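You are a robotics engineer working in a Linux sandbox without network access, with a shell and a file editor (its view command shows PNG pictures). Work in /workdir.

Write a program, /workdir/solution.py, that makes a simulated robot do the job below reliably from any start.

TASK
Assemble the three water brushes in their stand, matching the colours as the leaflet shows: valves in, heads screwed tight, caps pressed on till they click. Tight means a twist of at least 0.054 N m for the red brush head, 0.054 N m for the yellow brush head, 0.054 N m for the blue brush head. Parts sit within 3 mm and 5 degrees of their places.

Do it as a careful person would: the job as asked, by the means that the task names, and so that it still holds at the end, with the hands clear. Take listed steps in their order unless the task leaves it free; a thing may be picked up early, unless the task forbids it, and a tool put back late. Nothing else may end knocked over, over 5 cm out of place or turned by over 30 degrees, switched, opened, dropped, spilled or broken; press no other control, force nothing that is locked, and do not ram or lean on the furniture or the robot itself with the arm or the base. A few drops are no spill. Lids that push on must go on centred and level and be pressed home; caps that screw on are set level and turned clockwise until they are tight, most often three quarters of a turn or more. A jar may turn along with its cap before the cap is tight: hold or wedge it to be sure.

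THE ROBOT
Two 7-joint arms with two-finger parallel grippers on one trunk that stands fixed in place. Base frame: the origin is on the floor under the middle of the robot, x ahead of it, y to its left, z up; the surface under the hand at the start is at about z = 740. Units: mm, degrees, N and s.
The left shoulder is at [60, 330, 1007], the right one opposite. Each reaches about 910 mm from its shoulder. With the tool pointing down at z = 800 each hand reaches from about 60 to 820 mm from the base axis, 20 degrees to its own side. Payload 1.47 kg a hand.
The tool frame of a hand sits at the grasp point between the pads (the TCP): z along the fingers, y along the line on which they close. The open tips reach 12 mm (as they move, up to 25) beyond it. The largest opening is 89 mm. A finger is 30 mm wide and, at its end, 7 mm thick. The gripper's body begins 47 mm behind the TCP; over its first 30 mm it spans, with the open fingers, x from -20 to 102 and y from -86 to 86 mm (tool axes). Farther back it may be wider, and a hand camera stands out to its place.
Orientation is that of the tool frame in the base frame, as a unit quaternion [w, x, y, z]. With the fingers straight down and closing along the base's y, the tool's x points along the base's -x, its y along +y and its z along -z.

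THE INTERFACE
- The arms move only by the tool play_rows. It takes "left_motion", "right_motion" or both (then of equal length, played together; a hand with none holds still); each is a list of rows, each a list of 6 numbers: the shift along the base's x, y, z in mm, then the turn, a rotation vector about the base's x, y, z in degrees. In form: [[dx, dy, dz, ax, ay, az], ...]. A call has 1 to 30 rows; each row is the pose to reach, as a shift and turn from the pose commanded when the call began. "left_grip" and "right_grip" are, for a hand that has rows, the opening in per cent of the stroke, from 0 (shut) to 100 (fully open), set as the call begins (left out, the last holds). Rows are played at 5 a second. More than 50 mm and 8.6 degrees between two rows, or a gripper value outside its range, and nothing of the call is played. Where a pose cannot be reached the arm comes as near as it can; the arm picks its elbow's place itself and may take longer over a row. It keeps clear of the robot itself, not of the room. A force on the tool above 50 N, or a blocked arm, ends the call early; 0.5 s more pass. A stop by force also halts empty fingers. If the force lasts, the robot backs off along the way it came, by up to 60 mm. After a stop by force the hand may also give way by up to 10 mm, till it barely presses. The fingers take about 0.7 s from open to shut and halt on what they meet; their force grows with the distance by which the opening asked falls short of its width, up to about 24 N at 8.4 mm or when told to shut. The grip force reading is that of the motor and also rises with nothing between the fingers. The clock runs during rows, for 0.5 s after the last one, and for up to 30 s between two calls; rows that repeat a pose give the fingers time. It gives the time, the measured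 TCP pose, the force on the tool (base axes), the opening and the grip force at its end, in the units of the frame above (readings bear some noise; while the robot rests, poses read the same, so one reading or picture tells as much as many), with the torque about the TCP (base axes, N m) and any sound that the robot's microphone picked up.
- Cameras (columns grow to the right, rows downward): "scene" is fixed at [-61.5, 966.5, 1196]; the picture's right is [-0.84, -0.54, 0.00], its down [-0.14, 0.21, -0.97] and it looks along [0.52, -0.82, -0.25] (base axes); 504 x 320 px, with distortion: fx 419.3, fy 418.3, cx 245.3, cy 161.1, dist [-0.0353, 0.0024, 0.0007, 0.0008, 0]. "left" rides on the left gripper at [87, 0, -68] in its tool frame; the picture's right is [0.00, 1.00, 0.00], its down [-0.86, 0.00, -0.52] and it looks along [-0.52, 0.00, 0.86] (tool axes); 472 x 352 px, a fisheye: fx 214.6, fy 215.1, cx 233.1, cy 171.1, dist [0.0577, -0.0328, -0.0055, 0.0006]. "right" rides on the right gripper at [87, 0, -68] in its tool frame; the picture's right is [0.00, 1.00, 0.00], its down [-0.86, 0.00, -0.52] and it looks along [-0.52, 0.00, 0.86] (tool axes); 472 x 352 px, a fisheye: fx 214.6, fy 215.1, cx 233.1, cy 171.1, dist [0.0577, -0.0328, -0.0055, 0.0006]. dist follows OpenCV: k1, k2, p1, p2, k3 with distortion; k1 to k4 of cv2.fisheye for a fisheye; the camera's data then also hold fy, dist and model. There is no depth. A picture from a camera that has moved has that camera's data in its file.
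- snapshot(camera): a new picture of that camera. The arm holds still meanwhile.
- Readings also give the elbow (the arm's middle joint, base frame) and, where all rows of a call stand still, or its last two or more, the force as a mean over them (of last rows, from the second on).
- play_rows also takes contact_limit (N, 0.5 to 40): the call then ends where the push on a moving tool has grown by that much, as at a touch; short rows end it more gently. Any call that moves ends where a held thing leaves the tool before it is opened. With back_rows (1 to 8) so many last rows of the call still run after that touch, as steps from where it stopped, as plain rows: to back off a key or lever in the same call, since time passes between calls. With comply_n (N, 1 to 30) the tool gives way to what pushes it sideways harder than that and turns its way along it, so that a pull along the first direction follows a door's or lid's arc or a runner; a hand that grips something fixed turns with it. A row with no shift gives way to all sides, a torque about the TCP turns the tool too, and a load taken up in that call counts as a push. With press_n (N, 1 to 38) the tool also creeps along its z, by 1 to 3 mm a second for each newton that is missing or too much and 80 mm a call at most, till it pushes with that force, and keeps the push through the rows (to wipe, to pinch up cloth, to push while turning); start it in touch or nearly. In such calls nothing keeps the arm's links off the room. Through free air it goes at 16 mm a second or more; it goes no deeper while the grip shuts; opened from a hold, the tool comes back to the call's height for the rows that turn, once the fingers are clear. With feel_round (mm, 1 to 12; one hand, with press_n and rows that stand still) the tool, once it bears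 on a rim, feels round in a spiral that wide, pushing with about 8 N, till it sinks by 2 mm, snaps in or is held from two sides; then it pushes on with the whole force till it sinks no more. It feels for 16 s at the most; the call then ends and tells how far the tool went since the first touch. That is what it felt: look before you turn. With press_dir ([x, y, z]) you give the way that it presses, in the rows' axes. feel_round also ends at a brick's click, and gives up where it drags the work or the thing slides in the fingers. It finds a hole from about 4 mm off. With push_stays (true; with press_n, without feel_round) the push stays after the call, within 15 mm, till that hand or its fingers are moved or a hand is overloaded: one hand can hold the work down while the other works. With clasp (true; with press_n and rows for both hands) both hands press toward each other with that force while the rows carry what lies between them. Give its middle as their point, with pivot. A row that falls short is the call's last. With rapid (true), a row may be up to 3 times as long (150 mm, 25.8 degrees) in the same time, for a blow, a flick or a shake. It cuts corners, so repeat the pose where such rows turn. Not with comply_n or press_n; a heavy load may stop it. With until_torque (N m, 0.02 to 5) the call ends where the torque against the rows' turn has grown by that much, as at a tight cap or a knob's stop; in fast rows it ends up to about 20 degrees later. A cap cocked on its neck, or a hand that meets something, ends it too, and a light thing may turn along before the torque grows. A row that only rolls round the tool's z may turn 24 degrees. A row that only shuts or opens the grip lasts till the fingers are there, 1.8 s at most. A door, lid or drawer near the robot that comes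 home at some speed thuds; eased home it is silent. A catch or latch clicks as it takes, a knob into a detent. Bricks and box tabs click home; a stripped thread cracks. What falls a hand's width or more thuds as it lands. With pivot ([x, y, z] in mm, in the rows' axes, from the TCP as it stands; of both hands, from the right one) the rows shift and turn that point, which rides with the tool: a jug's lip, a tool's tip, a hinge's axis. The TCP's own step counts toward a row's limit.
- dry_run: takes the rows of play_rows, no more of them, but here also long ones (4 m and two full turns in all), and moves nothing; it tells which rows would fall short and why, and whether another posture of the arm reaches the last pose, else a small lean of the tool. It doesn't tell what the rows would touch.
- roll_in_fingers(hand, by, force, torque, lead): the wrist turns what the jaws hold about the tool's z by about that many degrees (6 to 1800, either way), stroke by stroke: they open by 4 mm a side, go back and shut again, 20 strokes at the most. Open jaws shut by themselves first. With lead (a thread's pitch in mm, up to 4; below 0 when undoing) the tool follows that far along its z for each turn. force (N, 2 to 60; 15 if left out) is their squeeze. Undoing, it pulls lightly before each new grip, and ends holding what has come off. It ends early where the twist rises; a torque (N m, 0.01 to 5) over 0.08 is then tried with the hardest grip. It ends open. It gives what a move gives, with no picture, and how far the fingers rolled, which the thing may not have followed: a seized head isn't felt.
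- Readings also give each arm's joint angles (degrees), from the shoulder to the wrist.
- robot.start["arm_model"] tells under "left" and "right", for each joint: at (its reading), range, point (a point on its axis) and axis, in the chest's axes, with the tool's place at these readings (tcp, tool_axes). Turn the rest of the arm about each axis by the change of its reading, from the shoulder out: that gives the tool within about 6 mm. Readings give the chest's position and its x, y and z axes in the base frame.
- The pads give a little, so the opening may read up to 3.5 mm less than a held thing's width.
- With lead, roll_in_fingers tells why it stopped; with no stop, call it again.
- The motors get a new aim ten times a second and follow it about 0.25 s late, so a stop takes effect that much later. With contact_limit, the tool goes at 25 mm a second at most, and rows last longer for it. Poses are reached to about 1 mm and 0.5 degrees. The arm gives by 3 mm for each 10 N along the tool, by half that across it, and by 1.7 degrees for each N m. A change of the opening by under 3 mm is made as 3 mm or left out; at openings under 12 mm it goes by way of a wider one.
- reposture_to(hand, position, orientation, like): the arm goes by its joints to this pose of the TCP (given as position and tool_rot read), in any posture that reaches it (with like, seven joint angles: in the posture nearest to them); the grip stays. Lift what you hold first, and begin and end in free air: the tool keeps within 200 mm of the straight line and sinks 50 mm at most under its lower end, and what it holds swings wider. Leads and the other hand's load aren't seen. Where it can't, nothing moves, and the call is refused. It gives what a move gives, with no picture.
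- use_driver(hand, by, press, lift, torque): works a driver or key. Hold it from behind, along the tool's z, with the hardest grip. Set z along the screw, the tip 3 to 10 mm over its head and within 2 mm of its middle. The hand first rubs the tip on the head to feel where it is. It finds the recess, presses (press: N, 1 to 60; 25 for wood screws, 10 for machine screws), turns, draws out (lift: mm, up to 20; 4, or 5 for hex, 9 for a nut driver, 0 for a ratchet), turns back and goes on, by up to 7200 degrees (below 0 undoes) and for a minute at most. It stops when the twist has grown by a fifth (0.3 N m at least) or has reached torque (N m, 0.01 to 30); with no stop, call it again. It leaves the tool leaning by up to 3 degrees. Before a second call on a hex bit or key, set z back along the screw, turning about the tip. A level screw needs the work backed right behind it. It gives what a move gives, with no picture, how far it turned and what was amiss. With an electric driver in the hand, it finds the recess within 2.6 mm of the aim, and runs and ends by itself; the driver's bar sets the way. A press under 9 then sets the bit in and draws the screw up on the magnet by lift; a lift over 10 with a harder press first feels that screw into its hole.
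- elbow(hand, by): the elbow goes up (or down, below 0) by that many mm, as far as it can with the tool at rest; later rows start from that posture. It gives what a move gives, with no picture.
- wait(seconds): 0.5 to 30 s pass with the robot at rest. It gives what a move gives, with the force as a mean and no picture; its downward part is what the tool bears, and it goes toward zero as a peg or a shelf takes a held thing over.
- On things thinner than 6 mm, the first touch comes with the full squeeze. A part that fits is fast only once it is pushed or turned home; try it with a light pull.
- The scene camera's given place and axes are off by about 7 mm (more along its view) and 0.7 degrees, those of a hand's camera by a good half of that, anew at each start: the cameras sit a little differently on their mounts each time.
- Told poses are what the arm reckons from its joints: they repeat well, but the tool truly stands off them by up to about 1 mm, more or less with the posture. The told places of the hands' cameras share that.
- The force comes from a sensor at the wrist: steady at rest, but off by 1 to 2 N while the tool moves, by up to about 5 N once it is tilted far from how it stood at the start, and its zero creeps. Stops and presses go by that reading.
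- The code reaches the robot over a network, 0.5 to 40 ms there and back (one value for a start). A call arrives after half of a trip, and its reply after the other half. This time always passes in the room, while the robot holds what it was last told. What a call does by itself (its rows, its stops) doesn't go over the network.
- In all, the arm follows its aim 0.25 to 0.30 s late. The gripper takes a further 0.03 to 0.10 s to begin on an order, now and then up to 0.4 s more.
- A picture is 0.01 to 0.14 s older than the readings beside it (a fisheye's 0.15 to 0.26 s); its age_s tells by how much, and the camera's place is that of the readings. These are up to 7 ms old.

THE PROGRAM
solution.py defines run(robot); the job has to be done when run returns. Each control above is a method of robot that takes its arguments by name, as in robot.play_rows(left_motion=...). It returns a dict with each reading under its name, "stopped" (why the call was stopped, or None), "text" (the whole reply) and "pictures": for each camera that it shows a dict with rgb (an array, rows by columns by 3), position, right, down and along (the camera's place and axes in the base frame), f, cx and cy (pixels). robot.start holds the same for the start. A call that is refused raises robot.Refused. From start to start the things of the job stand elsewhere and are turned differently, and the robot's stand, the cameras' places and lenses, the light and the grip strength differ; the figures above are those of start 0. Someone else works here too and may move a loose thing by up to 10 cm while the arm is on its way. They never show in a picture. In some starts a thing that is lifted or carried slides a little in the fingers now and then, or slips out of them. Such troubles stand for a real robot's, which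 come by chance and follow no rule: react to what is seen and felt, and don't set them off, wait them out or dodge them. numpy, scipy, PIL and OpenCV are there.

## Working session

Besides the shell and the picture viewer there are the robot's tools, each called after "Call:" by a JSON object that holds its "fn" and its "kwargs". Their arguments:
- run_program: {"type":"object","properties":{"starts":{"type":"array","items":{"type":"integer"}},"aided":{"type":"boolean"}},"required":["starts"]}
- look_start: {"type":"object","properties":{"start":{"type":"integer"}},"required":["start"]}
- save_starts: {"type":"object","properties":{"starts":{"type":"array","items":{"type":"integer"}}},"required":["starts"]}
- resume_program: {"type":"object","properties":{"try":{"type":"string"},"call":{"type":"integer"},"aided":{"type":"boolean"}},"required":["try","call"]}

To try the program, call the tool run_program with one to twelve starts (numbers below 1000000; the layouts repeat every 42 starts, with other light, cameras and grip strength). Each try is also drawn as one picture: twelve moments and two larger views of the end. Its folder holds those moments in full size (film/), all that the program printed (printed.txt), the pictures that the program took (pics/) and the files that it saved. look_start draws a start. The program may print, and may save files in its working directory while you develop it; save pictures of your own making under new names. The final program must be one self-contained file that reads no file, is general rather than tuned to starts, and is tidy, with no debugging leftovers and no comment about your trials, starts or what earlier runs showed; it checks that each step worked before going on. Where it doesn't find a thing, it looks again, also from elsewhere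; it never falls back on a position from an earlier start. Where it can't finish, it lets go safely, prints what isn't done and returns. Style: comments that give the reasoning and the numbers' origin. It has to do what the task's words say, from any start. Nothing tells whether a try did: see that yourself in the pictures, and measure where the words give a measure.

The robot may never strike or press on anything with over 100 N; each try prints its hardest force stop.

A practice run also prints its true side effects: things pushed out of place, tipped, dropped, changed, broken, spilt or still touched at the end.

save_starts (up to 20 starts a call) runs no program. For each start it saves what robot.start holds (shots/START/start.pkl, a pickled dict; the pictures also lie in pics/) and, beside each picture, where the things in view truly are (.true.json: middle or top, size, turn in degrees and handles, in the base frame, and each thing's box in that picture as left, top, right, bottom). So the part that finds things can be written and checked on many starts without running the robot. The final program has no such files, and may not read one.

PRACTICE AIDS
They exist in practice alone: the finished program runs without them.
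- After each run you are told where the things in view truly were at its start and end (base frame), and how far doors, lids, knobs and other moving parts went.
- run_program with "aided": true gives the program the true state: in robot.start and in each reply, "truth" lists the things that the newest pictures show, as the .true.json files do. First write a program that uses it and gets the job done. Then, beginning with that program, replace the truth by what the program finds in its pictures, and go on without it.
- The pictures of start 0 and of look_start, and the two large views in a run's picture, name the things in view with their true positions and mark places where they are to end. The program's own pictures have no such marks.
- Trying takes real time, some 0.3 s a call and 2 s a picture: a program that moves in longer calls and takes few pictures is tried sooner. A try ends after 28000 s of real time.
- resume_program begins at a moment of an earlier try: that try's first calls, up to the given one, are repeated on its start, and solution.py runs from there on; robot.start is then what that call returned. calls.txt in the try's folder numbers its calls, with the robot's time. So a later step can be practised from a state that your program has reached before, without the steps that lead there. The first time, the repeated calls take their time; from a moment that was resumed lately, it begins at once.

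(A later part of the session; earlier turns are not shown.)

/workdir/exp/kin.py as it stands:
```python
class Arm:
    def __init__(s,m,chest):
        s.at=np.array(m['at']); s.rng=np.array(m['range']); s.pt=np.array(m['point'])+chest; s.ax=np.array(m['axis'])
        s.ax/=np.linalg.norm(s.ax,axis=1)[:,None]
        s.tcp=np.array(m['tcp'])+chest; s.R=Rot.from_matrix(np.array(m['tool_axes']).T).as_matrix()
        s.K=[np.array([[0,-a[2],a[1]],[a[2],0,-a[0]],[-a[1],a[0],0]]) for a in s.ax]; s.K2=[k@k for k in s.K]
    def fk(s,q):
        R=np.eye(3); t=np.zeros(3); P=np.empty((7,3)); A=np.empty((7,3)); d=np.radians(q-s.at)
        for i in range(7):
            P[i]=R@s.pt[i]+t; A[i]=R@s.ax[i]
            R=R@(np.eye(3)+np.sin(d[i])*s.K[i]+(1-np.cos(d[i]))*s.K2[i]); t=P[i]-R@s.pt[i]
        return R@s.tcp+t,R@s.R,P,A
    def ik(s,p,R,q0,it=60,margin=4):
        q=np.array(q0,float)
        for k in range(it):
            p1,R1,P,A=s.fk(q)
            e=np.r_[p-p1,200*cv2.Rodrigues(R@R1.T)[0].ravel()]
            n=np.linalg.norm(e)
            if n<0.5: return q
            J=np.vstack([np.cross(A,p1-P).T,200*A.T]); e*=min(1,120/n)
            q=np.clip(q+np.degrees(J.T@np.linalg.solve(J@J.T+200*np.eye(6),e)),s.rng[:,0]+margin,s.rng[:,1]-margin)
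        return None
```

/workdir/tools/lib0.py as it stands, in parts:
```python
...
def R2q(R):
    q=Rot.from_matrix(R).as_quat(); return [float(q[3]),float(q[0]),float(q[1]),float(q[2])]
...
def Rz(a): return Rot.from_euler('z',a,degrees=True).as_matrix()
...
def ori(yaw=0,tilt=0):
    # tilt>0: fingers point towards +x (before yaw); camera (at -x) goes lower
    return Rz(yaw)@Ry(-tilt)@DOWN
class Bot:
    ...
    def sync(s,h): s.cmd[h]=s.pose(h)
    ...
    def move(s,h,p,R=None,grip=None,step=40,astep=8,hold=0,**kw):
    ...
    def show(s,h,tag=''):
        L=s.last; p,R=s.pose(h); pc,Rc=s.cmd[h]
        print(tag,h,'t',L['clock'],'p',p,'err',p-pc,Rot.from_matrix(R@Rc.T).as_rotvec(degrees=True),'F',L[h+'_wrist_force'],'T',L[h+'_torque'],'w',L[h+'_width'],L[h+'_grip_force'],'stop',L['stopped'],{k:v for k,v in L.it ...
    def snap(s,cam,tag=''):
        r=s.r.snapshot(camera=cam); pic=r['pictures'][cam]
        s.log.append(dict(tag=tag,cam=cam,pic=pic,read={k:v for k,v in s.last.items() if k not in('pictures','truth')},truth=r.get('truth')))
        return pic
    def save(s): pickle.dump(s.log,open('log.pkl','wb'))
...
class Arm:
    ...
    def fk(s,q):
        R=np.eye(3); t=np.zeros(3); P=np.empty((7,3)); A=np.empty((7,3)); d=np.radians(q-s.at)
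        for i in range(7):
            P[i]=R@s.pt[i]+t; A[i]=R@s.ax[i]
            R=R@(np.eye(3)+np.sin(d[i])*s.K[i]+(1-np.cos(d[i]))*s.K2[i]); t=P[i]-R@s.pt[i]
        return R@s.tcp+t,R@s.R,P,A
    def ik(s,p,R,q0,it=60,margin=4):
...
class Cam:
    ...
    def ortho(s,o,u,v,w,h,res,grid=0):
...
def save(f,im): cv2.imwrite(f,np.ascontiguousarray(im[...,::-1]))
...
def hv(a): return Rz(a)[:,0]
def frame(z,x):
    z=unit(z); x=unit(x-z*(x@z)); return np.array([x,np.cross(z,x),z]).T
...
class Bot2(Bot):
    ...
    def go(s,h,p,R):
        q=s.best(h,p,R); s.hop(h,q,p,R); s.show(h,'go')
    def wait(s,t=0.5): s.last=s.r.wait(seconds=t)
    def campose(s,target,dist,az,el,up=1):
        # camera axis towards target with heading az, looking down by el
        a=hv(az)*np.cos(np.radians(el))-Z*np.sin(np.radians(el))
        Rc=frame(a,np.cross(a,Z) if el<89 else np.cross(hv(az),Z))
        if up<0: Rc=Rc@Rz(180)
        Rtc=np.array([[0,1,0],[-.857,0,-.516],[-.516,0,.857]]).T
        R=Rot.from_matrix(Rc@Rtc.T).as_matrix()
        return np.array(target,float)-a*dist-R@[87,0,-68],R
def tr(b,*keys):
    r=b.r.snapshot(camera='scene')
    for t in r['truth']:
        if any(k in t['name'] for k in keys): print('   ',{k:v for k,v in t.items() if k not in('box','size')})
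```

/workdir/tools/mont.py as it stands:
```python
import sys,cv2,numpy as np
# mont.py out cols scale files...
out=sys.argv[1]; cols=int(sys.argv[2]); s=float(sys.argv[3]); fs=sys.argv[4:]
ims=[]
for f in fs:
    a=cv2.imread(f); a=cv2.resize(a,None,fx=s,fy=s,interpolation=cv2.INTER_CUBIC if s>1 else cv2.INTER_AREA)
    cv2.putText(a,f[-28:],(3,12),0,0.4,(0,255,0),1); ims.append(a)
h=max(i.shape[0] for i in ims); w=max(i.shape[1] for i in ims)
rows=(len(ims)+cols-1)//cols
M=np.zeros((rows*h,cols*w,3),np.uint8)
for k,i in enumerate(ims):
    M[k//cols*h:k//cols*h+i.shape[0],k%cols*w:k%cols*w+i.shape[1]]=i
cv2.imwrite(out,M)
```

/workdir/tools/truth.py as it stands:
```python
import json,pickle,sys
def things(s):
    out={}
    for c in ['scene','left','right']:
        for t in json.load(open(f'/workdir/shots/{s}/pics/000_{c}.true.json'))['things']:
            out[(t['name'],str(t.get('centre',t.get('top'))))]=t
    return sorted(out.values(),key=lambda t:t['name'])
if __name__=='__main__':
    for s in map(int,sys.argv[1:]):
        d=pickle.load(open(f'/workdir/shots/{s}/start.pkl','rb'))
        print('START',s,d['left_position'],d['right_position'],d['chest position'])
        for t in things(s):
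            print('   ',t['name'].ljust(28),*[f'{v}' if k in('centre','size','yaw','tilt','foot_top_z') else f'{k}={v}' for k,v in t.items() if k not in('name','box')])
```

View /workdir/v/a.png

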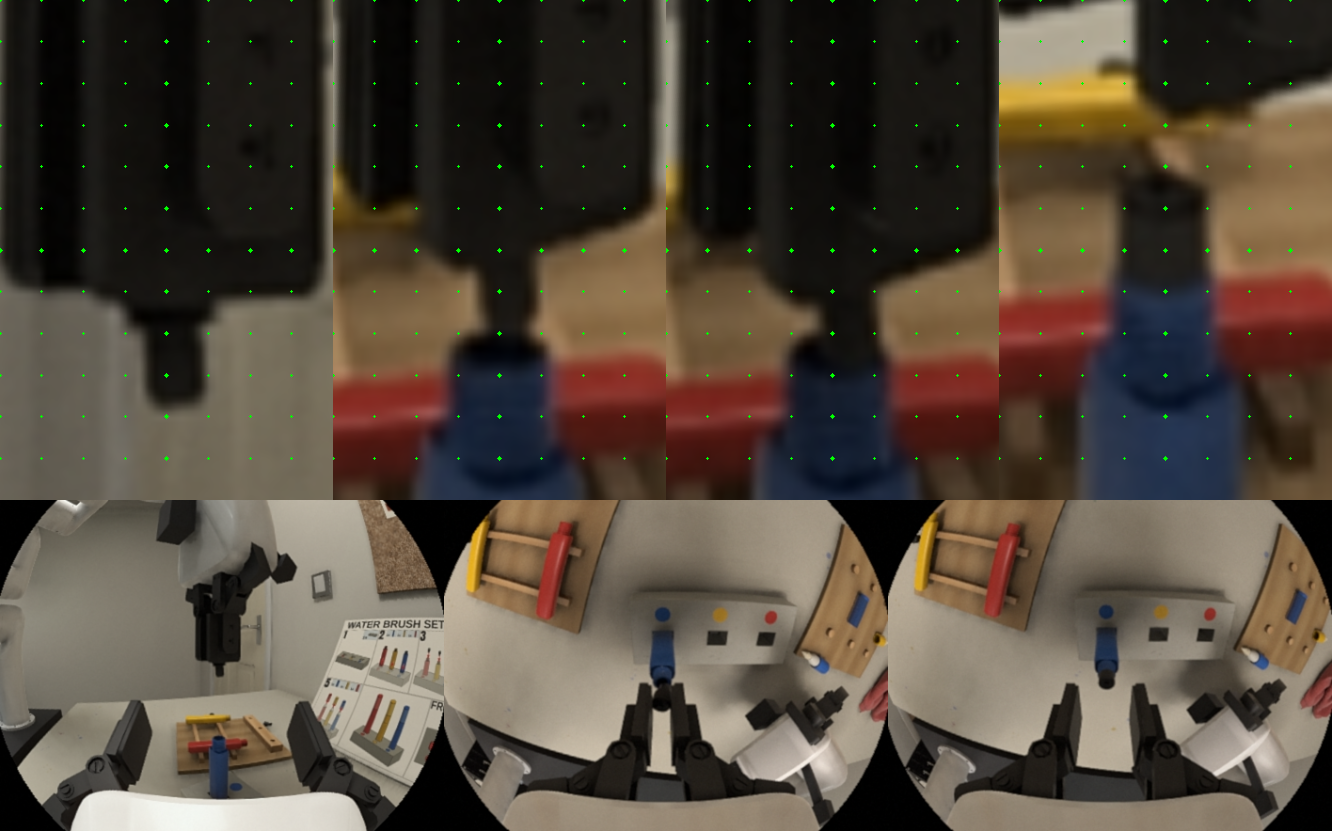

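```bash
cd /workdir
cat >> exp/more.py <<'E'
def short(r):
    return ' | '.join(l for l in r['text'].split('\n') if not l.startswith(('left_','right_','chest','clock','left joints','right joints','stops so')))
def pick_lying(b,h,g,a,tdeg,rad,op):
    t=np.radians(tdeg); R=frame(-Z*np.cos(t)-a*np.sin(t),a)
    depth=25-(rad-2-15*np.sin(t))/np.cos(t); p=g-R[:,2]*depth
    b.go(h,p+Z*110,R); b.move(h,p+Z*40,R,grip=op); b.snap(h,'pre')
    b.move(h,p,R,step=10,contact_limit=4); b.show(h,'down')
    b.move(h,p,R,grip=0,hold=3); b.show(h,'shut')
    b.move(h,p+Z*150,R,step=30); b.show(h,'up'); b.snap(h,'held')
    return depth
E
cat exp/base.py exp/kin.py exp/cam.py exp/more.py > tools/lib0.py
cp tools/lib0.py solution.py; cat >> solution.py <<'E'
def run(robot):
    b=Bot2(robot); h='right'
    b.move('left',[480,330,1000],ori(180)); b.move(h,b.cmd[h][0]+[0,-40,60])
    n=np.array([524,6,850.]); a=hv(80)
    g=np.array([540,-208,758.7])+a*(-31.5+19)
    depth=pick_lying(b,h,g,a,20,10,40)
    al=np.radians(70); R2=frame(hv(40)*np.sin(al)-Z*np.cos(al),Z)
    pp=n+Z*19-R2[:,2]*depth   # collar's foot at the neck's top
    b.go(h,pp+Z*70,R2); b.snap(h,'over')
    pr,Rr=b.campose(n+Z*10,175,-50,15)
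    b.go('left',pr-hv(-50)*60+Z*20,Rr); b.move('left',pr,Rr)
    b.move(h,pp+Z*17,R2,hold=2); b.snap('left','above'); b.snap(h,'above')
    r=b.move(h,pp-Z*12,R2,step=2,contact_limit=3); b.show(h,'touch'); print(pp); b.snap('left','touch')
    r=b.move(h,b.cmd[h][0],hold=2,press_n=6,press_dir=[0,0,-1],feel_round=3); b.show(h,'feel'); print(short(r)); b.snap('left','feel')
    tr(b,'blue brush head')
    b.move(h,b.cmd[h][0],grip=40,hold=2); b.move(h,b.cmd[h][0]-R2[:,2]*50); b.snap('left','free'); tr(b,'blue brush head')
    b.move(h,b.cmd[h][0]+Z*80)
    b.go(h,n+Z*120,ori(194)); b.snap(h,'top')
    b.move(h,n+Z*(25+4),step=15,contact_limit=4); b.show(h,'round'); b.snap(h,'round')
    for k in range(8):
        b.last=r=robot.roll_in_fingers(hand=h,by=120,force=15,lead=2); b.sync(h); b.show(h,'roll'); print(short(r)); tr(b,'blue brush head'); 
        if k%2: b.snap('left','roll%d'%k)
    b.save()
E
tail -2 runs/010_start42/calls.txt
```

```text
57 77.2 s snapshot
58 77.2 s snapshot
```

Call:
{"fn": "resume_program", "kwargs": {"try": "010_start42", "call": 55, "aided": true}}

```text
start 42: the program ran to its end; ended at 285 s after 52 calls; force stops 1, the hardest at 50 N; side effects: none; picture: runs/011_start42/film.png
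truly, at the start (base frame, mm): water brush stand middle [542.0, -48.0, 758.0], turned 104.0 degrees; red water brush barrel middle [566.0, 134.0, 768.0], turned -97.0 degrees; flow valve middle [674.0, 92.0, 760.0], turned -151.0 degrees; yellow water brush barrel middle [581.0, 257.0, 768.0], turned -97.0 degrees; flow valve middle [705.0, 276.0, 760.0], turned -31.0 degrees; blue water brush barrel middle [573.0, 195.0, 768.0], turned -97.0 degrees; flow valve middle [599.0, 286.0, 760.0], turned 6.0 degrees; red brush head middle [792.0, -296.0, 750.0], turned 172.0 degrees; red brush cap middle [767.0, -206.0, 750.0], turned 8.0 degrees; yellow brush head middle [622.0, -375.0, 759.0], turned -170.0 degrees; yellow brush cap middle [757.0, -360.0, 750.0], turned 3.0 degrees; blue brush head middle [540.0, -208.0, 758.0], turned -10.0 degrees; blue brush cap middle [636.0, -252.0, 759.0], turned 88.0 degrees; water brush parts board middle [602.0, 192.0, 751.0], turned -97.0 degrees; water brush parts board middle [635.0, -280.0, 748.0], turned -90.0 degrees
truly, at the end (base frame, mm): water brush stand middle [542.0, -48.0, 758.0], turned 104.0 degrees; red water brush barrel middle [568.0, 129.0, 768.0], turned -99.0 degrees; yellow water brush barrel middle [588.0, 251.0, 768.0], turned -100.0 degrees; flow valve middle [729.0, 222.0, 746.0], turned -125.0 degrees; blue water brush barrel middle [524.0, 5.0, 799.0], turned -77.0 degrees; red brush head middle [792.0, -296.0, 750.0], turned 172.0 degrees; red brush cap middle [767.0, -206.0, 750.0], turned 8.0 degrees; yellow brush head middle [623.0, -375.0, 759.0], turned -170.0 degrees; yellow brush cap middle [757.0, -360.0, 750.0], turned 3.0 degrees; blue brush head middle [524.0, 5.0, 870.0], turned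 11.0 degrees; blue brush cap middle [636.0, -252.0, 759.0], turned 88.0 degrees; water brush parts board middle [606.0, 188.0, 751.0], turned -98.0 degrees; water brush parts board middle [635.0, -280.0, 748.0], turned -90.0 degrees; water brush leaflet middle [875.0, -50.0, 873.0], turned -90.0 degrees
 | fingers rolled: 120.0 | strokes: 2
    {'name': 'blue brush head', 'centre': [524.0, 5.0, 875.0], 'yaw': 118.0, 'tilt': 0, 'foot_top_z': [844.0, 907.0]}
roll right t 166.1 p [524.2   6.8 878.4] err [0. 0. 0.] [0. 0. 0.] F [-0.3, 0.0, 0.2] T [-0.01, -0.04, -0.02] w 29.3 0.1 stop None {}
the left wrist leant on something, up to 12 N | fingers rolled: 120.0 | strokes: 2
    {'name': 'blue brush head', 'centre': [524.0, 6.0, 874.0], 'yaw': -1.0, 'tilt': 0, 'foot_top_z': [843.0, 906.0]}
roll right t 186.3 p [523.9   7.4 878.2] err [0. 0. 0.] [0. 0. 0.] F [-0.4, -0.4, -0.3] T [0.05, -0.06, -0.02] w 29.3 0.0 stop None {}
the left wrist leant on something, up to 12 N | fingers rolled: 120.0 | strokes: 2
    {'name': 'blue brush head', 'centre': [524.0, 6.0, 874.0], 'yaw': -120.0, 'tilt': 0, 'foot_top_z': [842.0, 905.0]}
roll right t 206.5 p [523.7   6.8 878.4] err [0. 0. 0.] [0. 0. 0.] F [-0.4, -0.1, 0.0] T [0.01, -0.06, -0.02] w 29.3 0.1 stop None {}
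the left wrist leant on something, up to 13 N | fingers rolled: 120.0 | strokes: 2
    {'name': 'blue brush head', 'centre': [524.0, 6.0, 873.0], 'yaw': 123.0, 'tilt': 0, 'foot_top_z': [842.0, 905.0]}
roll right t 226.4 p [523.5   6.4 878.7] err [0. 0. 0.] [0. 0. 0.] F [-0.7, 0.5, -0.1] T [-0.08, -0.1, -0.02] w 29.3 0.1 stop None {}
the left wrist leant on something, up to 13 N | fingers rolled: 120.0 | strokes: 2
    {'name': 'blue brush head', 'centre': [524.0, 6.0, 872.0], 'yaw': 4.0, 'tilt': 0, 'foot_top_z': [841.0, 904.0]}
roll right t 245.7 p [522.5   6.4 878.5] err [0. 0. 0.] [0. 0. 0.] F [-0.2, 0.1, 0.2] T [-0.02, -0.02, -0.02] w 29.3 0.0 stop None {}
the left wrist leant on something, up to 12 N | fingers rolled: 120.0 | strokes: 2
    {'name': 'blue brush head', 'centre': [524.0, 5.0, 872.0], 'yaw': -115.0, 'tilt': 0, 'foot_top_z': [840.0, 903.0]}
roll right t 265.1 p [522.3   6.2 877.7] err [0. 0. 0.] [0. 0. 0.] F [-0.3, 0.1, -0.2] T [-0.02, -0.05, -0.02] w 29.5 0.1 stop None {}
the left wrist leant on something, up to 12 N | fingers rolled: 120.0 | strokes: 2
    {'name': 'blue brush head', 'centre': [524.0, 5.0, 871.0], 'yaw': 128.0, 'tilt': 0, 'foot_top_z': [840.0, 903.0]}
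roll right t 285.3 p [522.1   6.1 877.3] err [0. 0. 0.] [0. 0. 0.] F [-0.6, 0.0, -0.5] T [0.0, -0.09, -0.01] w 29.5 0.2 stop None {}
the left wrist leant on something, up to 12 N | fingers rolled: 120.0 | strokes: 2
    {'name': 'blue brush head', 'centre': [524.0, 5.0, 870.0], 'yaw': 11.0, 'tilt': 0, 'foot_top_z': [839.0, 902.0]}
```

```bash
cd /workdir; R=runs/011_start42; head -22 $R/printed.txt | cut -c1-330;  cat > /tmp/t.py <<'E'
import sys; sys.path.insert(0,'tools')
from lib0 import *
L=pickle.load(open('runs/011_start42/log.pkl','rb'))
D={l['tag']+l['cam'][0]:Cam(l['pic']) for l in L}
print(D.keys())
u=hv(-140)
ims=[D[k].ortho([524,6,z],u,-Z,50,100,0.2,5) for k,z in (('abovel',880),('touchl',880),('feell',880),('freel',880),('roll1l',880),('roll7l',880))]
row=np.hstack(ims)
b=np.hstack([D['overr'].rgb,D['abovel'].rgb,D['roundr'].rgb]); b=cv2.resize(b,(row.shape[1],int(352*row.shape[1]/b.shape[1])))
save('v/a.png',np.vstack([row,b]))
E
python3 /tmp/t.py
```

```text
go right t 90.6 p [ 538.8 -212.7  889.3] err [0. 0. 0.] [0. 0. 0.] F [-0.2, -0.3, -0.2] T [0.03, -0.04, -0.01] w 88.8 0.1 stop None {}
down right t 93.8 p [ 539.7 -213.5  778.9] err [ 0.57 -0.58 -0.42] [-0.2  -0.01  0.04] F [-0.3, 0.1, 0.0] T [-0.03, -0.05, 0.01] w 35.5 0.1 stop None {}
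shut right t 95.3 p [ 538.9 -213.   778.9] err [-0.23 -0.08 -0.42] [-0.2  -0.01  0.04] F [-0.3, 0.2, 0.0] T [-0.03, -0.05, 0.01] w 19.2 26.7 stop None {}
up right t 97.0 p [ 539.4 -213.4  929.6] err [ 0.27 -0.48  0.28] [-0.2  -0.01  0.04] F [-0.3, -0.3, 0.1] T [0.04, -0.06, -0.01] w 19.2 26.8 stop None {}
refused 0 [ 21.3  14.2   0.1 105.2 -18.1  72.3 -51.3] [  9.99  18.21  23.55 148.89  -5.56 -54.95  -6.13] [[539.0, -213.0, 929.0], [563.0, -155.0, 890.0], [573.0, -98.0, 869.0], [572.0, -51.0, 867.0], [560.0, -19.0, 881.0], [538.0, -4.0, 909.0], [508.0, -7.0, 947.0]]
go right t 101.3 p [508.1  -6.7 946.6] err [0. 0. 0.] [0. 0. 0.] F [-0.4, 0.2, -0.1] T [-0.02, 0.01, -0.07] w 19.2 26.6 stop None {}
go left t 105.7 p [434.5 112.3 859.9] err [0. 0. 0.] [0. 0. 0.] F [0.0, 0.0, 0.3] T [0.03, 0.02, 0.0] w 30.7 0.0 stop None {}
touch right t 111.0 p [508.6  -6.9 875.7] err [0. 0. 0.] [0. 0. 0.] F [-0.5, -0.4, 1.1] T [0.01, 0.0, -0.03] w 19.2 27.0 stop stopped in row 12 (right hand): the force on the tool changed by as much as was asked; the commanded pose now lies on the row's line, as far along as the tool got {}
[508.2   -7.26 876.51]
feel right t 128.1 p [509.4  -9.1 874.9] err [0. 0. 0.] [0. 0. 0.] F [-0.3, 0.8, 7.0] T [0.13, -0.04, -0.02] w 19.2 26.8 stop None {}
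the right tool went since the first touch: [0.5, -2.5, -0.4] | the left wrist leant on something, up to 13 N
    {'name': 'blue brush head', 'centre': [524.0, 2.0, 881.0], 'yaw': -121.0, 'tilt': 1, 'foot_top_z': [849.0, 913.0]}
    {'name': 'blue brush head', 'centre': [524.0, 6.0, 876.0], 'yaw': -122.0, 'tilt': 0, 'foot_top_z': [844.0, 907.0]}
go right t 135.2 p [523.5   6.2 969.7] err [0. 0. 0.] [0. 0. 0.] F [-0.8, -0.1, 0.2] T [0.01, -0.13, -0.01] w 35.3 0.1 stop None {}
round right t 139.4 p [524.5   5.9 879.1] err [ 0.5 -0.1  0.1] [0. 0. 0.] F [-0.1, -0.3, 0.1] T [0.04, -0.02, -0.01] w 35.3 0.0 stop None {}
roll right t 147.0 p [523.9   6.9 878.7] err [0. 0. 0.] [0. 0. 0.] F [-0.1, -0.2, -0.1] T [0.02, -0.02, -0.01] w 29.3 0.1 stop None {}
the left wrist leant on something, up to 12 N | fingers rolled: 120.0 | strokes: 2
    {'name': 'blue brush head', 'centre': [524.0, 5.0, 875.0], 'yaw': 118.0, 'tilt': 0, 'foot_top_z': [844.0, 907.0]}
roll right t 166.1 p [524.2   6.8 878.4] err [0. 0. 0.] [0. 0. 0.] F [-0.3, 0.0, 0.2] T [-0.01, -0.04, -0.02] w 29.3 0.1 stop None {}
the left wrist leant on something, up to 12 N | fingers rolled: 120.0 | strokes: 2
    {'name': 'blue brush head', 'centre': [524.0, 6.0, 874.0], 'yaw': -1.0, 'tilt': 0, 'foot_top_z': [843.0, 906.0]}
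roll right t 186.3 p [523.9   7.4 878.2] err [0. 0. 0.] [0. 0. 0.] F [-0.4, -0.4, -0.3] T [0.05, -0.06, -0.02] w 29.3 0.0 stop None {}
dict_keys(['prer', 'heldr', 'overr', 'abovel', 'abover', 'touchl', 'feell', 'freel', 'topr', 'roundr', 'roll1l', 'roll3l', 'roll5l', 'roll7l'])
```

View /workdir/v/a.png

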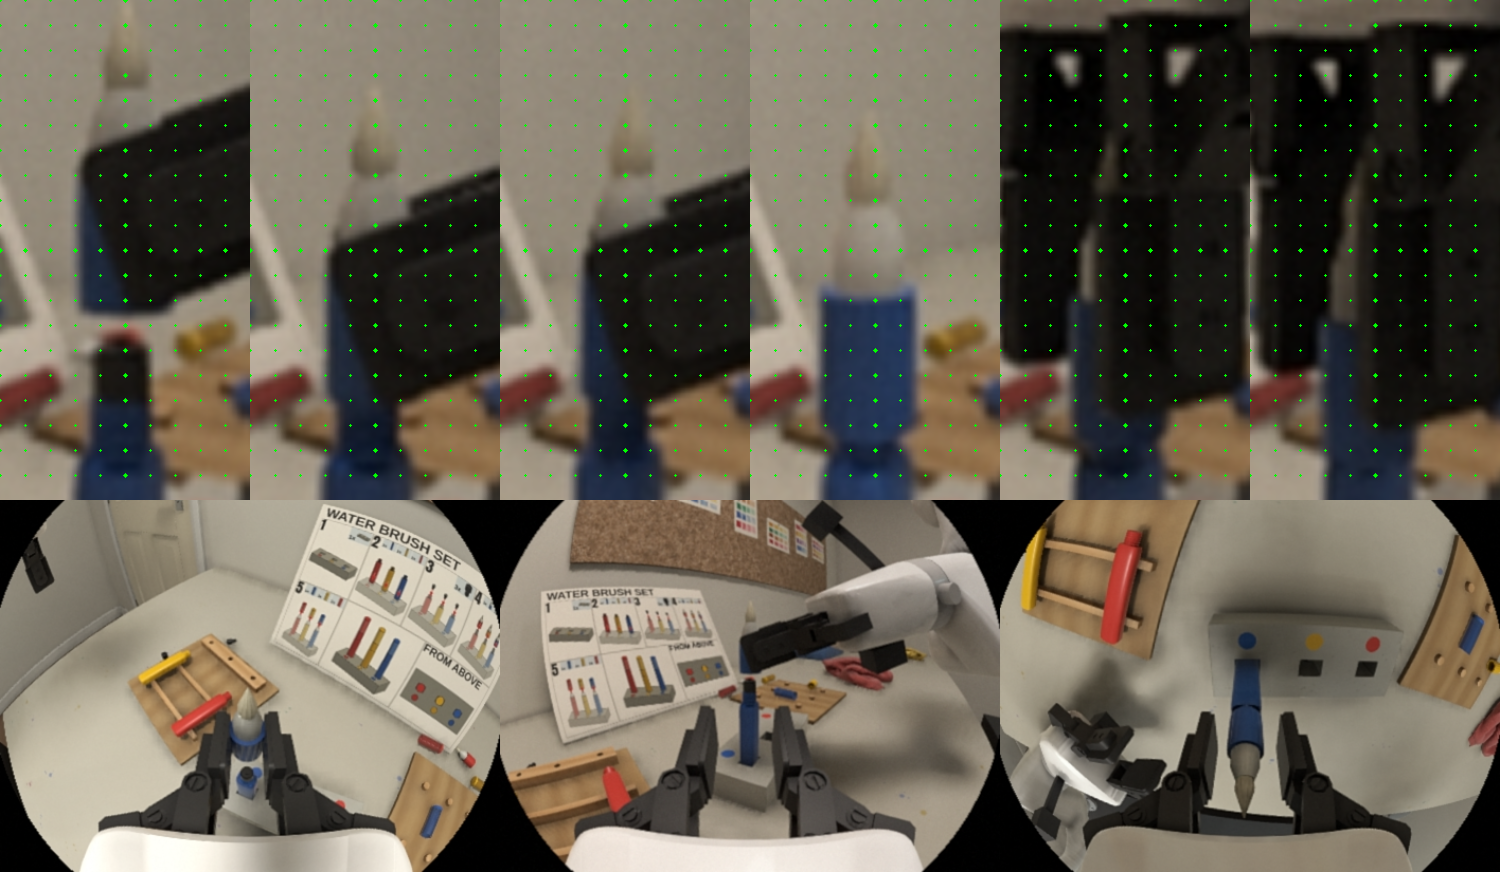

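```bash
cd /workdir
cp tools/lib0.py solution.py; cat >> solution.py <<'E'
def run(robot):
    b=Bot2(robot); h='right'
    b.move('left',b.cmd['left'][0]+[0,30,120]); b.move('left',b.cmd['left'][0]+[0,200,0])
    def still():
        b.wait(1); b.show(h,'wait')
    b.last=r=robot.roll_in_fingers(hand=h,by=720,force=15,lead=2); b.sync(h); b.show(h,'roll'); print(short(r)); tr(b,'blue brush head','stand')
    b.move(h,b.cmd[h][0],grip=0,hold=3); b.show(h,'shut'); still()
    for k in range(14):
        r=b.move(h,b.cmd[h][0],Rz(-3)@b.cmd[h][1],hold=2); print(k,r[h+'_torque'],short(r),[ (t['name'][:12],t['yaw']) for t in r['truth'] if 'blue' in t['name'] or 'stand' in t['name']][:0]); 
        if k%2: tr(b,'blue brush head','stand','blue water')
    b.save()
E
tail -2 runs/011_start42/calls.txt
```

```text
105 285.3 s snapshot
106 285.3 s snapshot
```

Call:
{"fn": "resume_program", "kwargs": {"try": "011_start42", "call": 104, "aided": true}}

```text
start 42: the program ran to its end; ended at 181 s after 27 calls; force stops 0; side effects: none; picture: runs/012_start42/film.png
truly, at the start (base frame, mm): water brush stand middle [542.0, -48.0, 758.0], turned 104.0 degrees; red water brush barrel middle [566.0, 134.0, 768.0], turned -97.0 degrees; flow valve middle [674.0, 92.0, 760.0], turned -151.0 degrees; yellow water brush barrel middle [581.0, 257.0, 768.0], turned -97.0 degrees; flow valve middle [705.0, 276.0, 760.0], turned -31.0 degrees; blue water brush barrel middle [573.0, 195.0, 768.0], turned -97.0 degrees; flow valve middle [599.0, 286.0, 760.0], turned 6.0 degrees; red brush head middle [792.0, -296.0, 750.0], turned 172.0 degrees; red brush cap middle [767.0, -206.0, 750.0], turned 8.0 degrees; yellow brush head middle [622.0, -375.0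, 759.0], turned -170.0 degrees; yellow brush cap middle [757.0, -360.0, 750.0], turned 3.0 degrees; blue brush head middle [540.0, -208.0, 758.0], turned -10.0 degrees; blue brush cap middle [636.0, -252.0, 759.0], turned 88.0 degrees; water brush parts board middle [602.0, 192.0, 751.0], turned -97.0 degrees; water brush parts board middle [635.0, -280.0, 748.0], turned -90.0 degrees
truly, at the end (base frame, mm): water brush stand middle [542.0, -48.0, 758.0], turned 104.0 degrees; red water brush barrel middle [568.0, 129.0, 768.0], turned -99.0 degrees; flow valve middle [525.0, 2.0, 853.0], turned -125.0 degrees; yellow water brush barrel middle [588.0, 251.0, 768.0], turned -100.0 degrees; flow valve middle [729.0, 222.0, 746.0], turned -125.0 degrees; blue water brush barrel middle [524.0, 4.0, 799.0], turned -76.0 degrees; flow valve middle [606.0, 281.0, 760.0], turned 4.0 degrees; red brush head middle [792.0, -296.0, 750.0], turned 172.0 degrees; red brush cap middle [767.0, -206.0, 750.0], turned 8.0 degrees; yellow brush head middle [623.0, -375.0, 759.0], turned -170.0 degrees; yellow brush cap middle [757.0, -360.0, 750.0], turned 3.0 degrees; blue brush head middle [526.0, -16.0, 880.0], turned -117.0 degrees; blue brush cap middle [636.0, -252.0, 759.0], turned 88.0 degrees; water brush parts board middle [606.0, 188.0, 751.0], turned -98.0 degrees; water brush parts board middle [635.0, -280.0, 748.0], turned -90.0 degrees; water brush leaflet middle [875.0, -50.0, 873.0], turned -90.0 degrees
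[]
    {'name': 'water brush stand', 'centre': [542.0, -48.0, 758.0], 'yaw': 104.0, 'tilt': 0, 'foot_top_z': [740.0, 776.0]}
    {'name': 'blue water brush barrel', 'centre': [524.0, 4.0, 799.0], 'yaw': -76.0, 'tilt': 2, 'foot_top_z': [748.0, 851.0]}
    {'name': 'blue brush head', 'centre': [526.0, -16.0, 880.0], 'yaw': -117.0, 'tilt': 37, 'foot_top_z': [847.0, 913.0]}
4 [-0.02, -0.07, -0.02]  []
5 [0.04, -0.07, -0.01]  []
    {'name': 'water brush stand', 'centre': [542.0, -48.0, 758.0], 'yaw': 104.0, 'tilt': 0, 'foot_top_z': [740.0, 776.0]}
    {'name': 'blue water brush barrel', 'centre': [524.0, 4.0, 799.0], 'yaw': -76.0, 'tilt': 2, 'foot_top_z': [748.0, 851.0]}
    {'name': 'blue brush head', 'centre': [526.0, -16.0, 880.0], 'yaw': -117.0, 'tilt': 37, 'foot_top_z': [847.0, 913.0]}
6 [0.04, -0.05, -0.01]  []
7 [0.04, -0.09, -0.01]  []
    {'name': 'water brush stand', 'centre': [542.0, -48.0, 758.0], 'yaw': 104.0, 'tilt': 0, 'foot_top_z': [740.0, 776.0]}
    {'name': 'blue water brush barrel', 'centre': [524.0, 4.0, 799.0], 'yaw': -76.0, 'tilt': 2, 'foot_top_z': [748.0, 851.0]}
    {'name': 'blue brush head', 'centre': [526.0, -16.0, 880.0], 'yaw': -117.0, 'tilt': 37, 'foot_top_z': [847.0, 913.0]}
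8 [0.04, -0.05, -0.01]  []
9 [-0.04, -0.09, -0.02]  []
    {'name': 'water brush stand', 'centre': [542.0, -48.0, 758.0], 'yaw': 104.0, 'tilt': 0, 'foot_top_z': [740.0, 776.0]}
    {'name': 'blue water brush barrel', 'centre': [524.0, 4.0, 799.0], 'yaw': -76.0, 'tilt': 2, 'foot_top_z': [748.0, 851.0]}
    {'name': 'blue brush head', 'centre': [526.0, -16.0, 880.0], 'yaw': -117.0, 'tilt': 37, 'foot_top_z': [847.0, 913.0]}
10 [0.01, -0.04, -0.01]  []
11 [-0.03, -0.03, -0.01]  []
    {'name': 'water brush stand', 'centre': [542.0, -48.0, 758.0], 'yaw': 104.0, 'tilt': 0, 'foot_top_z': [740.0, 776.0]}
    {'name': 'blue water brush barrel', 'centre': [524.0, 4.0, 799.0], 'yaw': -76.0, 'tilt': 2, 'foot_top_z': [748.0, 851.0]}
    {'name': 'blue brush head', 'centre': [526.0, -16.0, 880.0], 'yaw': -117.0, 'tilt': 37, 'foot_top_z': [847.0, 913.0]}
12 [0.07, -0.09, -0.02]  []
13 [0.02, -0.07, -0.02]  []
    {'name': 'water brush stand', 'centre': [542.0, -48.0, 758.0], 'yaw': 104.0, 'tilt': 0, 'foot_top_z': [740.0, 776.0]}
    {'name': 'blue water brush barrel', 'centre': [524.0, 4.0, 799.0], 'yaw': -76.0, 'tilt': 2, 'foot_top_z': [748.0, 851.0]}
    {'name': 'blue brush head', 'centre': [526.0, -16.0, 880.0], 'yaw': -117.0, 'tilt': 37, 'foot_top_z': [847.0, 913.0]}
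```

```bash
cd /workdir; R=runs/012_start42; head -9 $R/printed.txt | cut -c1-300; paste <(sed -n 56,110p $R/calls.txt) <(sed -n 56,110p runs/011_start42/calls.txt) | grep -v snapshot | tr '\n' ';'; python3 tools/mont.py v/a.png 4 0.7 $(ls $R/film/*.png | tail -8)
```

```text
roll right t 161.6 p [524.3   5.9 913.9] err [0. 0. 0.] [0. 0. 0.] F [-0.2, 0.0, 0.4] T [-0.01, -0.03, -0.01] w 0.0 19.7 stop the jaws are shut, and hold nothing {}
fingers rolled: 0.0 | strokes: 0 | stopped: the jaws are shut, and hold nothing
    {'name': 'water brush stand', 'centre': [542.0, -48.0, 758.0], 'yaw': 104.0, 'tilt': 0, 'foot_top_z': [740.0, 776.0]}
    {'name': 'blue brush head', 'centre': [526.0, -16.0, 880.0], 'yaw': -117.0, 'tilt': 37, 'foot_top_z': [847.0, 913.0]}
shut right t 162.9 p [524.2   5.9 913.9] err [-0.1  0.   0. ] [0. 0. 0.] F [-0.3, 0.0, 0.3] T [-0.01, -0.04, -0.01] w 0.0 19.2 stop None {}
wait right t 164.5 p [524.3   5.9 913.9] err [0. 0. 0.] [0. 0. 0.] F [-0.2, 0.0, 0.2] T [-0.01, -0.03, -0.02] w 0.0 19.7 stop None {}
0 [0.01, -0.07, -0.01]  []
1 [0.04, -0.02, -0.02]  []
    {'name': 'water brush stand', 'centre': [542.0, -48.0, 758.0], 'yaw': 104.0, 'tilt': 0, 'foot_top_z': [740.0, 776.0]}
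56 85.7 s play_rows	56 85.7 s play_rows;57 86.7 s play_rows	57 86.7 s play_rows;58 90.6 s reposture_to	58 90.6 s reposture_to;59 91.6 s play_rows	59 91.6 s play_rows;61 93.8 s play_rows	61 93.8 s play_rows;62 95.3 s play_rows	62 95.3 s play_rows;63 97.0 s play_rows	63 97.0 s play_rows;65 99.8 s reposture_to	65 99.3 s reposture_to;66 102.6 s reposture_to	66 101.3 s reposture_to;68 107.1 s reposture_to	68 105.7 s reposture_to;69 108.1 s play_rows	69 106.7 s play_rows;70 109.5 s play_rows	70 108.0 s play_rows;73 111.5 s play_rows	73 111.0 s play_rows;75 128.8 s play_rows	75 128.1 s play_rows;78 131.0 s play_rows	78 129.9 s play_rows;79 131.9 s play_rows	79 130.9 s play_rows;82 133.1 s play_rows	82 131.9 s play_rows;83 136.4 s reposture_to	83 135.2 s reposture_to;85 139.6 s play_rows	85 139.4 s play_rows;87 142.0 s roll_in_fingers	87 147.0 s roll_in_fingers;89 144.0 s roll_in_fingers	89 166.1 s roll_in_fingers;92 146.1 s roll_in_fingers	92 186.3 s roll_in_fingers;94 148.2 s roll_in_fingers	94 206.5 s roll_in_fingers;97 150.3 s roll_in_fingers	97 226.4 s roll_in_fingers;99 152.3 s roll_in_fingers	99 245.7 s roll_in_fingers;102 154.4 s roll_in_fingers	102 265.1 s roll_in_fingers;104 156.4 s roll_in_fingers	104 285.3 s roll_in_fingers;107 161.6 s roll_in_fingers	;109 162.9 s play_rows	;110 164.5 s wait	;
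```

View /workdir/v/a.png

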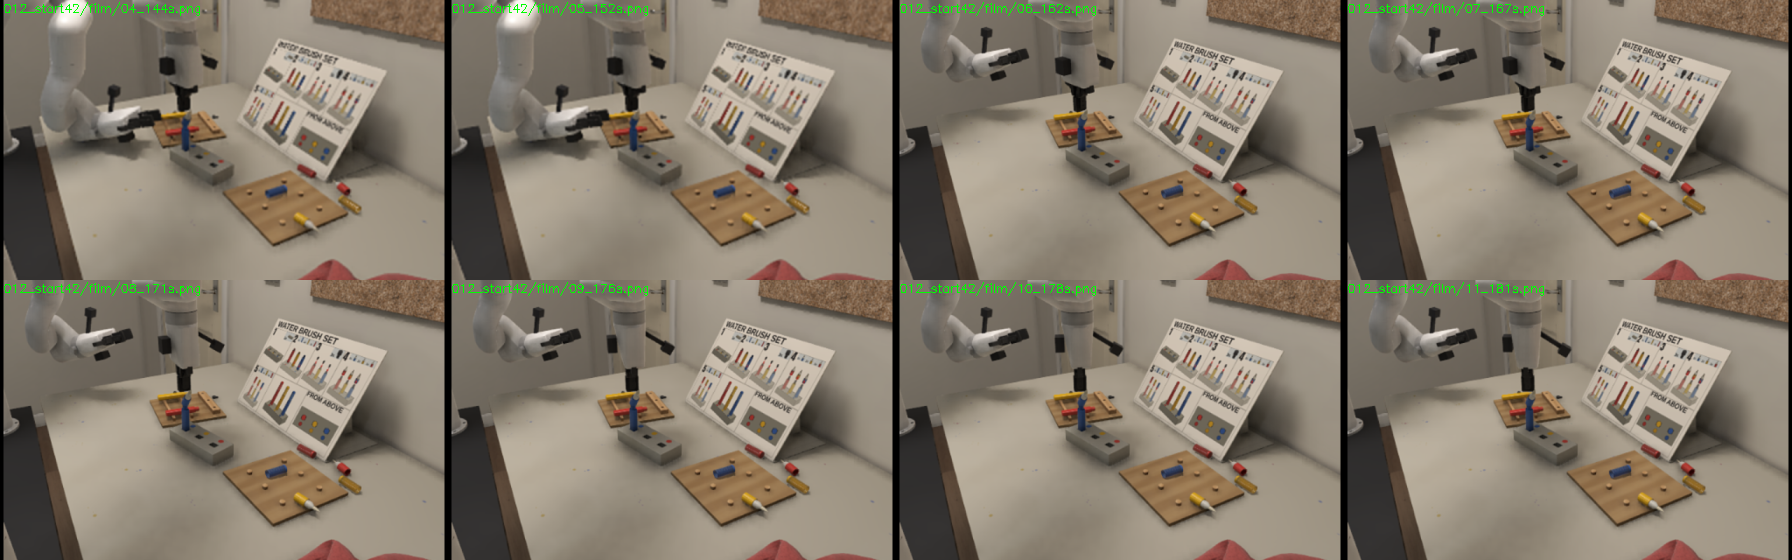

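```bash
cd /workdir
cp tools/lib0.py solution.py; cat >> solution.py <<'E'
def run(robot):
    t0=time.time()
    b=Bot2(robot); h='right'
    pl=np.array([500,60,930.])
    b.go('right',[450,-400,1050],ori(180))
    b.go('left',pl,ori(180))
    pr,Rr=b.campose(pl+Z*70,260,90,0)
    b.go(h,pr,Rr); b.wait(); b.snap(h,'side')
    b.move('left',pl,ori(90)); 
    for g in (100,60,40,22,0):
        b.move('left',pl,ori(90),grip=g,hold=3); b.show('left'); b.snap(h,'front%d'%g); b.snap('left','own%d'%g)
    b.move('left',pl,ori(180),grip=30); b.snap(h,'side2')
    b.move('left',pl-Z*100); b.move(h,pr+[0,-100,0]); b.wait(); b.snap(h,'far'); 
    b.move('left',pl-Z*100+[0,100,0],Rz(-60)@ori(180)); b.wait(); b.snap(h,'far2'); 
    print('real',time.time()-t0)
    b.save()
E
```

```text
(no output)
```

Call:
{"fn": "run_program", "kwargs": {"starts": [13], "aided": true}}

```text
start 13: the program crashed; ended at 12 s after 7 calls; force stops 0; side effects: none; picture: runs/013_start13/film.png
truly, at the start (base frame, mm): water brush stand middle [608.0, -126.0, 758.0], turned 178.0 degrees; red water brush barrel middle [610.0, 58.0, 768.0], turned -88.0 degrees; flow valve middle [702.0, 211.0, 760.0], turned 16.0 degrees; yellow water brush barrel middle [606.0, 182.0, 768.0], turned -88.0 degrees; flow valve middle [614.0, 148.0, 755.0], turned 91.0 degrees; blue water brush barrel middle [608.0, 120.0, 768.0], turned -88.0 degrees; flow valve middle [655.0, 108.0, 755.0], turned 101.0 degrees; red brush head middle [637.0, -334.0, 758.0], turned -140.0 degrees; red brush cap middle [631.0, -489.0, 750.0], turned -126.0 degrees; yellow brush head middle [615.0, -268.0, 758.0], turned -29.0 degrees; yellow brush cap middle [566.0, -338.0, 759.0], turned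 8.0 degrees; blue brush head middle [544.0, -253.0, 758.0], turned -53.0 degrees; blue brush cap middle [726.0, -271.0, 759.0], turned 13.0 degrees; water brush parts board middle [637.0, 121.0, 751.0], turned -88.0 degrees; water brush parts board middle [631.0, -329.0, 748.0], turned -89.0 degrees
truly, at the end (base frame, mm): water brush stand middle [608.0, -126.0, 758.0], turned 178.0 degrees; red water brush barrel middle [610.0, 58.0, 768.0], turned -88.0 degrees; flow valve middle [702.0, 211.0, 760.0], turned 16.0 degrees; yellow water brush barrel middle [606.0, 182.0, 768.0], turned -88.0 degrees; flow valve middle [614.0, 148.0, 755.0], turned 91.0 degrees; blue water brush barrel middle [608.0, 120.0, 768.0], turned -88.0 degrees; flow valve middle [655.0, 108.0, 755.0], turned 101.0 degrees; red brush head middle [637.0, -334.0, 758.0], turned -140.0 degrees; red brush cap middle [631.0, -489.0, 750.0], turned -126.0 degrees; yellow brush head middle [615.0, -268.0, 758.0], turned -29.0 degrees; yellow brush cap middle [566.0, -338.0, 759.0], turned 8.0 degrees; blue brush head middle [544.0, -253.0, 758.0], turned -53.0 degrees; blue brush cap middle [726.0, -271.0, 759.0], turned 13.0 degrees; water brush parts board middle [637.0, 121.0, 751.0], turned -88.0 degrees; water brush parts board middle [631.0, -329.0, 748.0], turned -89.0 degrees; water brush leaflet middle [871.0, -114.0, 873.0], turned -92.0 degrees
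ack (most recent call last):
  File "solution.py", line 122, in hop
    s.last=s.r.reposture_to(hand=h,position=[float(v) for v in p],orientation=R2q(R),like=[float(v) for v in q]); s.sync(h)
           ~~~~~~~~~~~~~~~~^^^^^^^^^^^^^^^^^^^^^^^^^^^^^^^^^^^^^^^^^^^^^^^^^^^^^^^^^^^^^^^^^^^^^^^^^^^^^^^^^^^^^
    return self._answer()
           ~~~~~~~~~~~~^^
Refused: it found no way there; nothing moved

During handling of the above exception, another exception occurred:

Traceback (most recent call last):
  File "solution.py", line 122, in hop
    s.last=s.r.reposture_to(hand=h,position=[float(v) for v in p],orientation=R2q(R),like=[float(v) for v in q]); s.sync(h)
           ~~~~~~~~~~~~~~~~^^^^^^^^^^^^^^^^^^^^^^^^^^^^^^^^^^^^^^^^^^^^^^^^^^^^^^^^^^^^^^^^^^^^^^^^^^^^^^^^^^^^^
Refused: it found no way there; nothing moved

During handling of the above exception, another exception occurred:

Traceback (most recent call last):
  File "solution.py", line 160, in run
    b.go(h,pr,Rr); b.wait(); b.snap(h,'side')
    ~~~~^^^^^^^^^
  File "solution.py", line 129, in go
    q=s.best(h,p,R); s.hop(h,q,p,R); s.show(h,'go')
                     ~~~~~^^^^^^^^^
  File "solution.py", line 127, in hop
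    s.hop(h,(q0+q)/2,d=d+1); s.hop(h,q,p,R,d+1)
                             ~~~~~^^^^^^^^^^^^^
  File "solution.py", line 127, in hop
    s.hop(h,(q0+q)/2,d=d+1); s.hop(h,q,p,R,d+1)
                             ~~~~~^^^^^^^^^^^^^
  File "solution.py", line 122, in hop
    s.last=s.r.reposture_to(hand=h,position=[float(v) for v in p],orientation=R2q(R),like=[float(v) for v in q]); s.sync(h)
           ~~~~~~~~~~~~~~~~^^^^^^^^^^^^^^^^^^^^^^^^^^^^^^^^^^^^^^^^^^^^^^^^^^^^^^^^^^^^^^^^^^^^^^^^^^^^^^^^^^^^^
Refused: it found no way there; nothing moved
```

```bash
cd /workdir; grep -E "^refused|^go" runs/013_start13/printed.txt | cut -c1-330; python3 tools/truth.py 31 38 | grep leaflet; python3 tools/mont.py v/a.png 2 1 $(ls runs/013_start13/film/*.png | tail -1)
```

```text
go right t 3.5 p [ 449.9 -400.1 1049.3] err [0. 0. 0.] [0. 0. 0.] F [0.0, 0.1, 0.0] T [-0.02, 0.01, 0.0] w 88.8 0.0 stop None {}
go left t 8.1 p [500.2  59.8 929.7] err [0. 0. 0.] [0. 0. 0.] F [-0.1, 0.0, 0.3] T [-0.01, -0.01, 0.01] w 88.8 0.1 stop None {}
refused 0 [ -6.2 -16.   -3.4 119.8  -1.   76.4  -9.3] [   0.19   40.77   -2.37  120.92   99.88  121.26 -158.46] [[450.0, -400.0, 1049.0], [432.0, -319.0, 989.0], [415.0, -240.0, 961.0], [411.0, -171.0, 957.0], [425.0, -122.0, 965.0], [458.0, -97.0, 970.0], [500.0, -97.0, 961.0]]
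refused 1 [ -1.4  12.7  -4.6 120.1  49.7  99.2 -84.2] [   0.19   40.77   -2.37  120.92   99.88  121.26 -158.46] [[411.0, -171.0, 956.0], [416.0, -144.0, 959.0], [426.0, -122.0, 964.0], [440.0, -106.0, 967.0], [458.0, -97.0, 969.0], [478.0, -94.0, 967.0], [500.0, -97.0, 961.0]]
refused 2 [  -2.2   26.8   -1.7  120.5   74.3  109.6 -121.3] [   0.19   40.77   -2.37  120.92   99.88  121.26 -158.46] [[440.0, -106.0, 967.0], [448.0, -101.0, 968.0], [458.0, -97.0, 969.0], [468.0, -95.0, 969.0], [478.0, -94.0, 967.0], [489.0, -95.0, 964.0], [500.0, -97.0, 961.0]]
    water brush leaflet          [876.0, 48.0, 873.0] [420.0, 193.0, 265.0] -89.0 0 [740.0, 1005.0]
    water brush leaflet          [865.0, 10.0, 873.0] [420.0, 193.0, 265.0] -86.0 0 [740.0, 1005.0]
```

View /workdir/v/a.png

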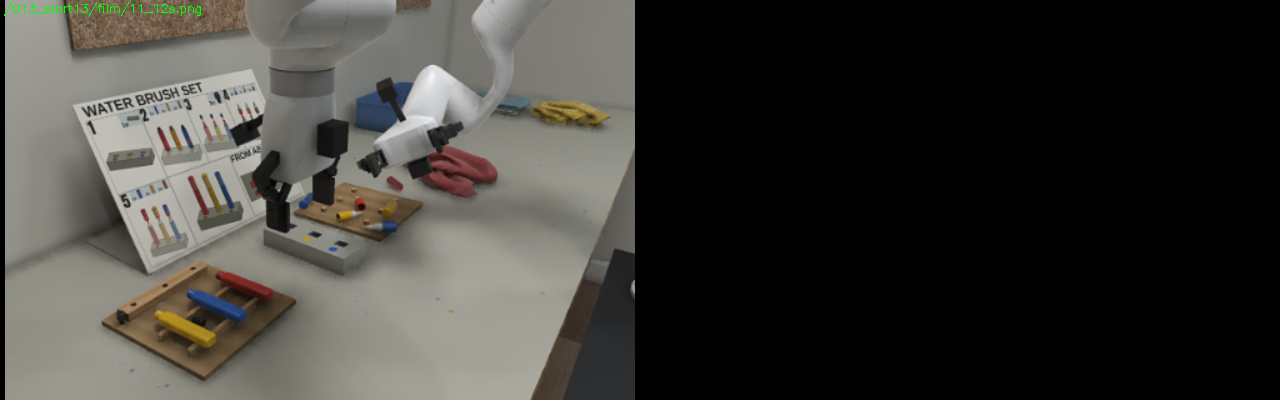

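```bash
cd /workdir; cp tools/lib0.py solution.py; cat >> solution.py <<'E'
def run(robot):
    t0=time.time()
    b=Bot2(robot); h='right'
    pl=np.array([500,100,930.])
    b.go('right',[450,-400,1050],ori(180))
    b.go('left',pl,ori(180))
    pr,Rr=b.campose(pl+Z*70,280,90,0,up=-1)
    b.go(h,pr+[0,-60,0],Rr); b.move(h,pr,Rr);b.wait(); b.snap(h,'side')
    b.move('left',pl,ori(90)); 
    for g in (100,60,40,22,0):
        b.move('left',pl,ori(90),grip=g,hold=3); b.snap(h,'front%d'%g); b.snap('left','own%d'%g)
    b.move('left',pl,ori(180),grip=30); b.snap(h,'side2')
    b.move('left',pl-Z*100); b.move(h,pr+[0,-100,0]); b.wait(); b.snap(h,'far'); 
    b.move('left',pl-Z*100+[0,100,0],Rz(-60)@ori(180)); b.wait(); b.snap(h,'far2'); 
    b.save()
    print('real',time.time()-t0)
    b.move('left',[400,450,1050]); b.go(h,[480,-300,1050],ori(180))
    A=b.arms[h]; q0=b.q(h)
    def test(q):
        p,R=A.fk(q)[:2]
        try:
            b.last=robot.reposture_to(hand=h,position=[float(v) for v in p],orientation=R2q(R),like=[float(v) for v in q]); print('ok ',q.round(),(b.q(h)-q).round(1),b.last['clock'])
        except robot.Refused as e: print('REF',q.round())
    for j7 in (100,140,150,155,160,165,170,0,-150,-160,-170,0):
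        q=q0.copy(); q[6]=j7; test(q)
    for j3 in (20,40,0):
        p,R=A.fk(q0)[:2]; q=q0.copy(); q[2]=j3; q[0]-=j3; test(A.ik(p,R,q))
    for j5,j6 in ((40,60),(80,40),(120,20),(150,20),(160,20),(120,-20),(60,-20),(0,-30),(0,-70),(0,-85),(0,-30),(0,20)):
        q=q0.copy(); q[4]=j5; q[5]=j6; test(q)
    print('real',time.time()-t0)
E
```

```text
(no output)
```

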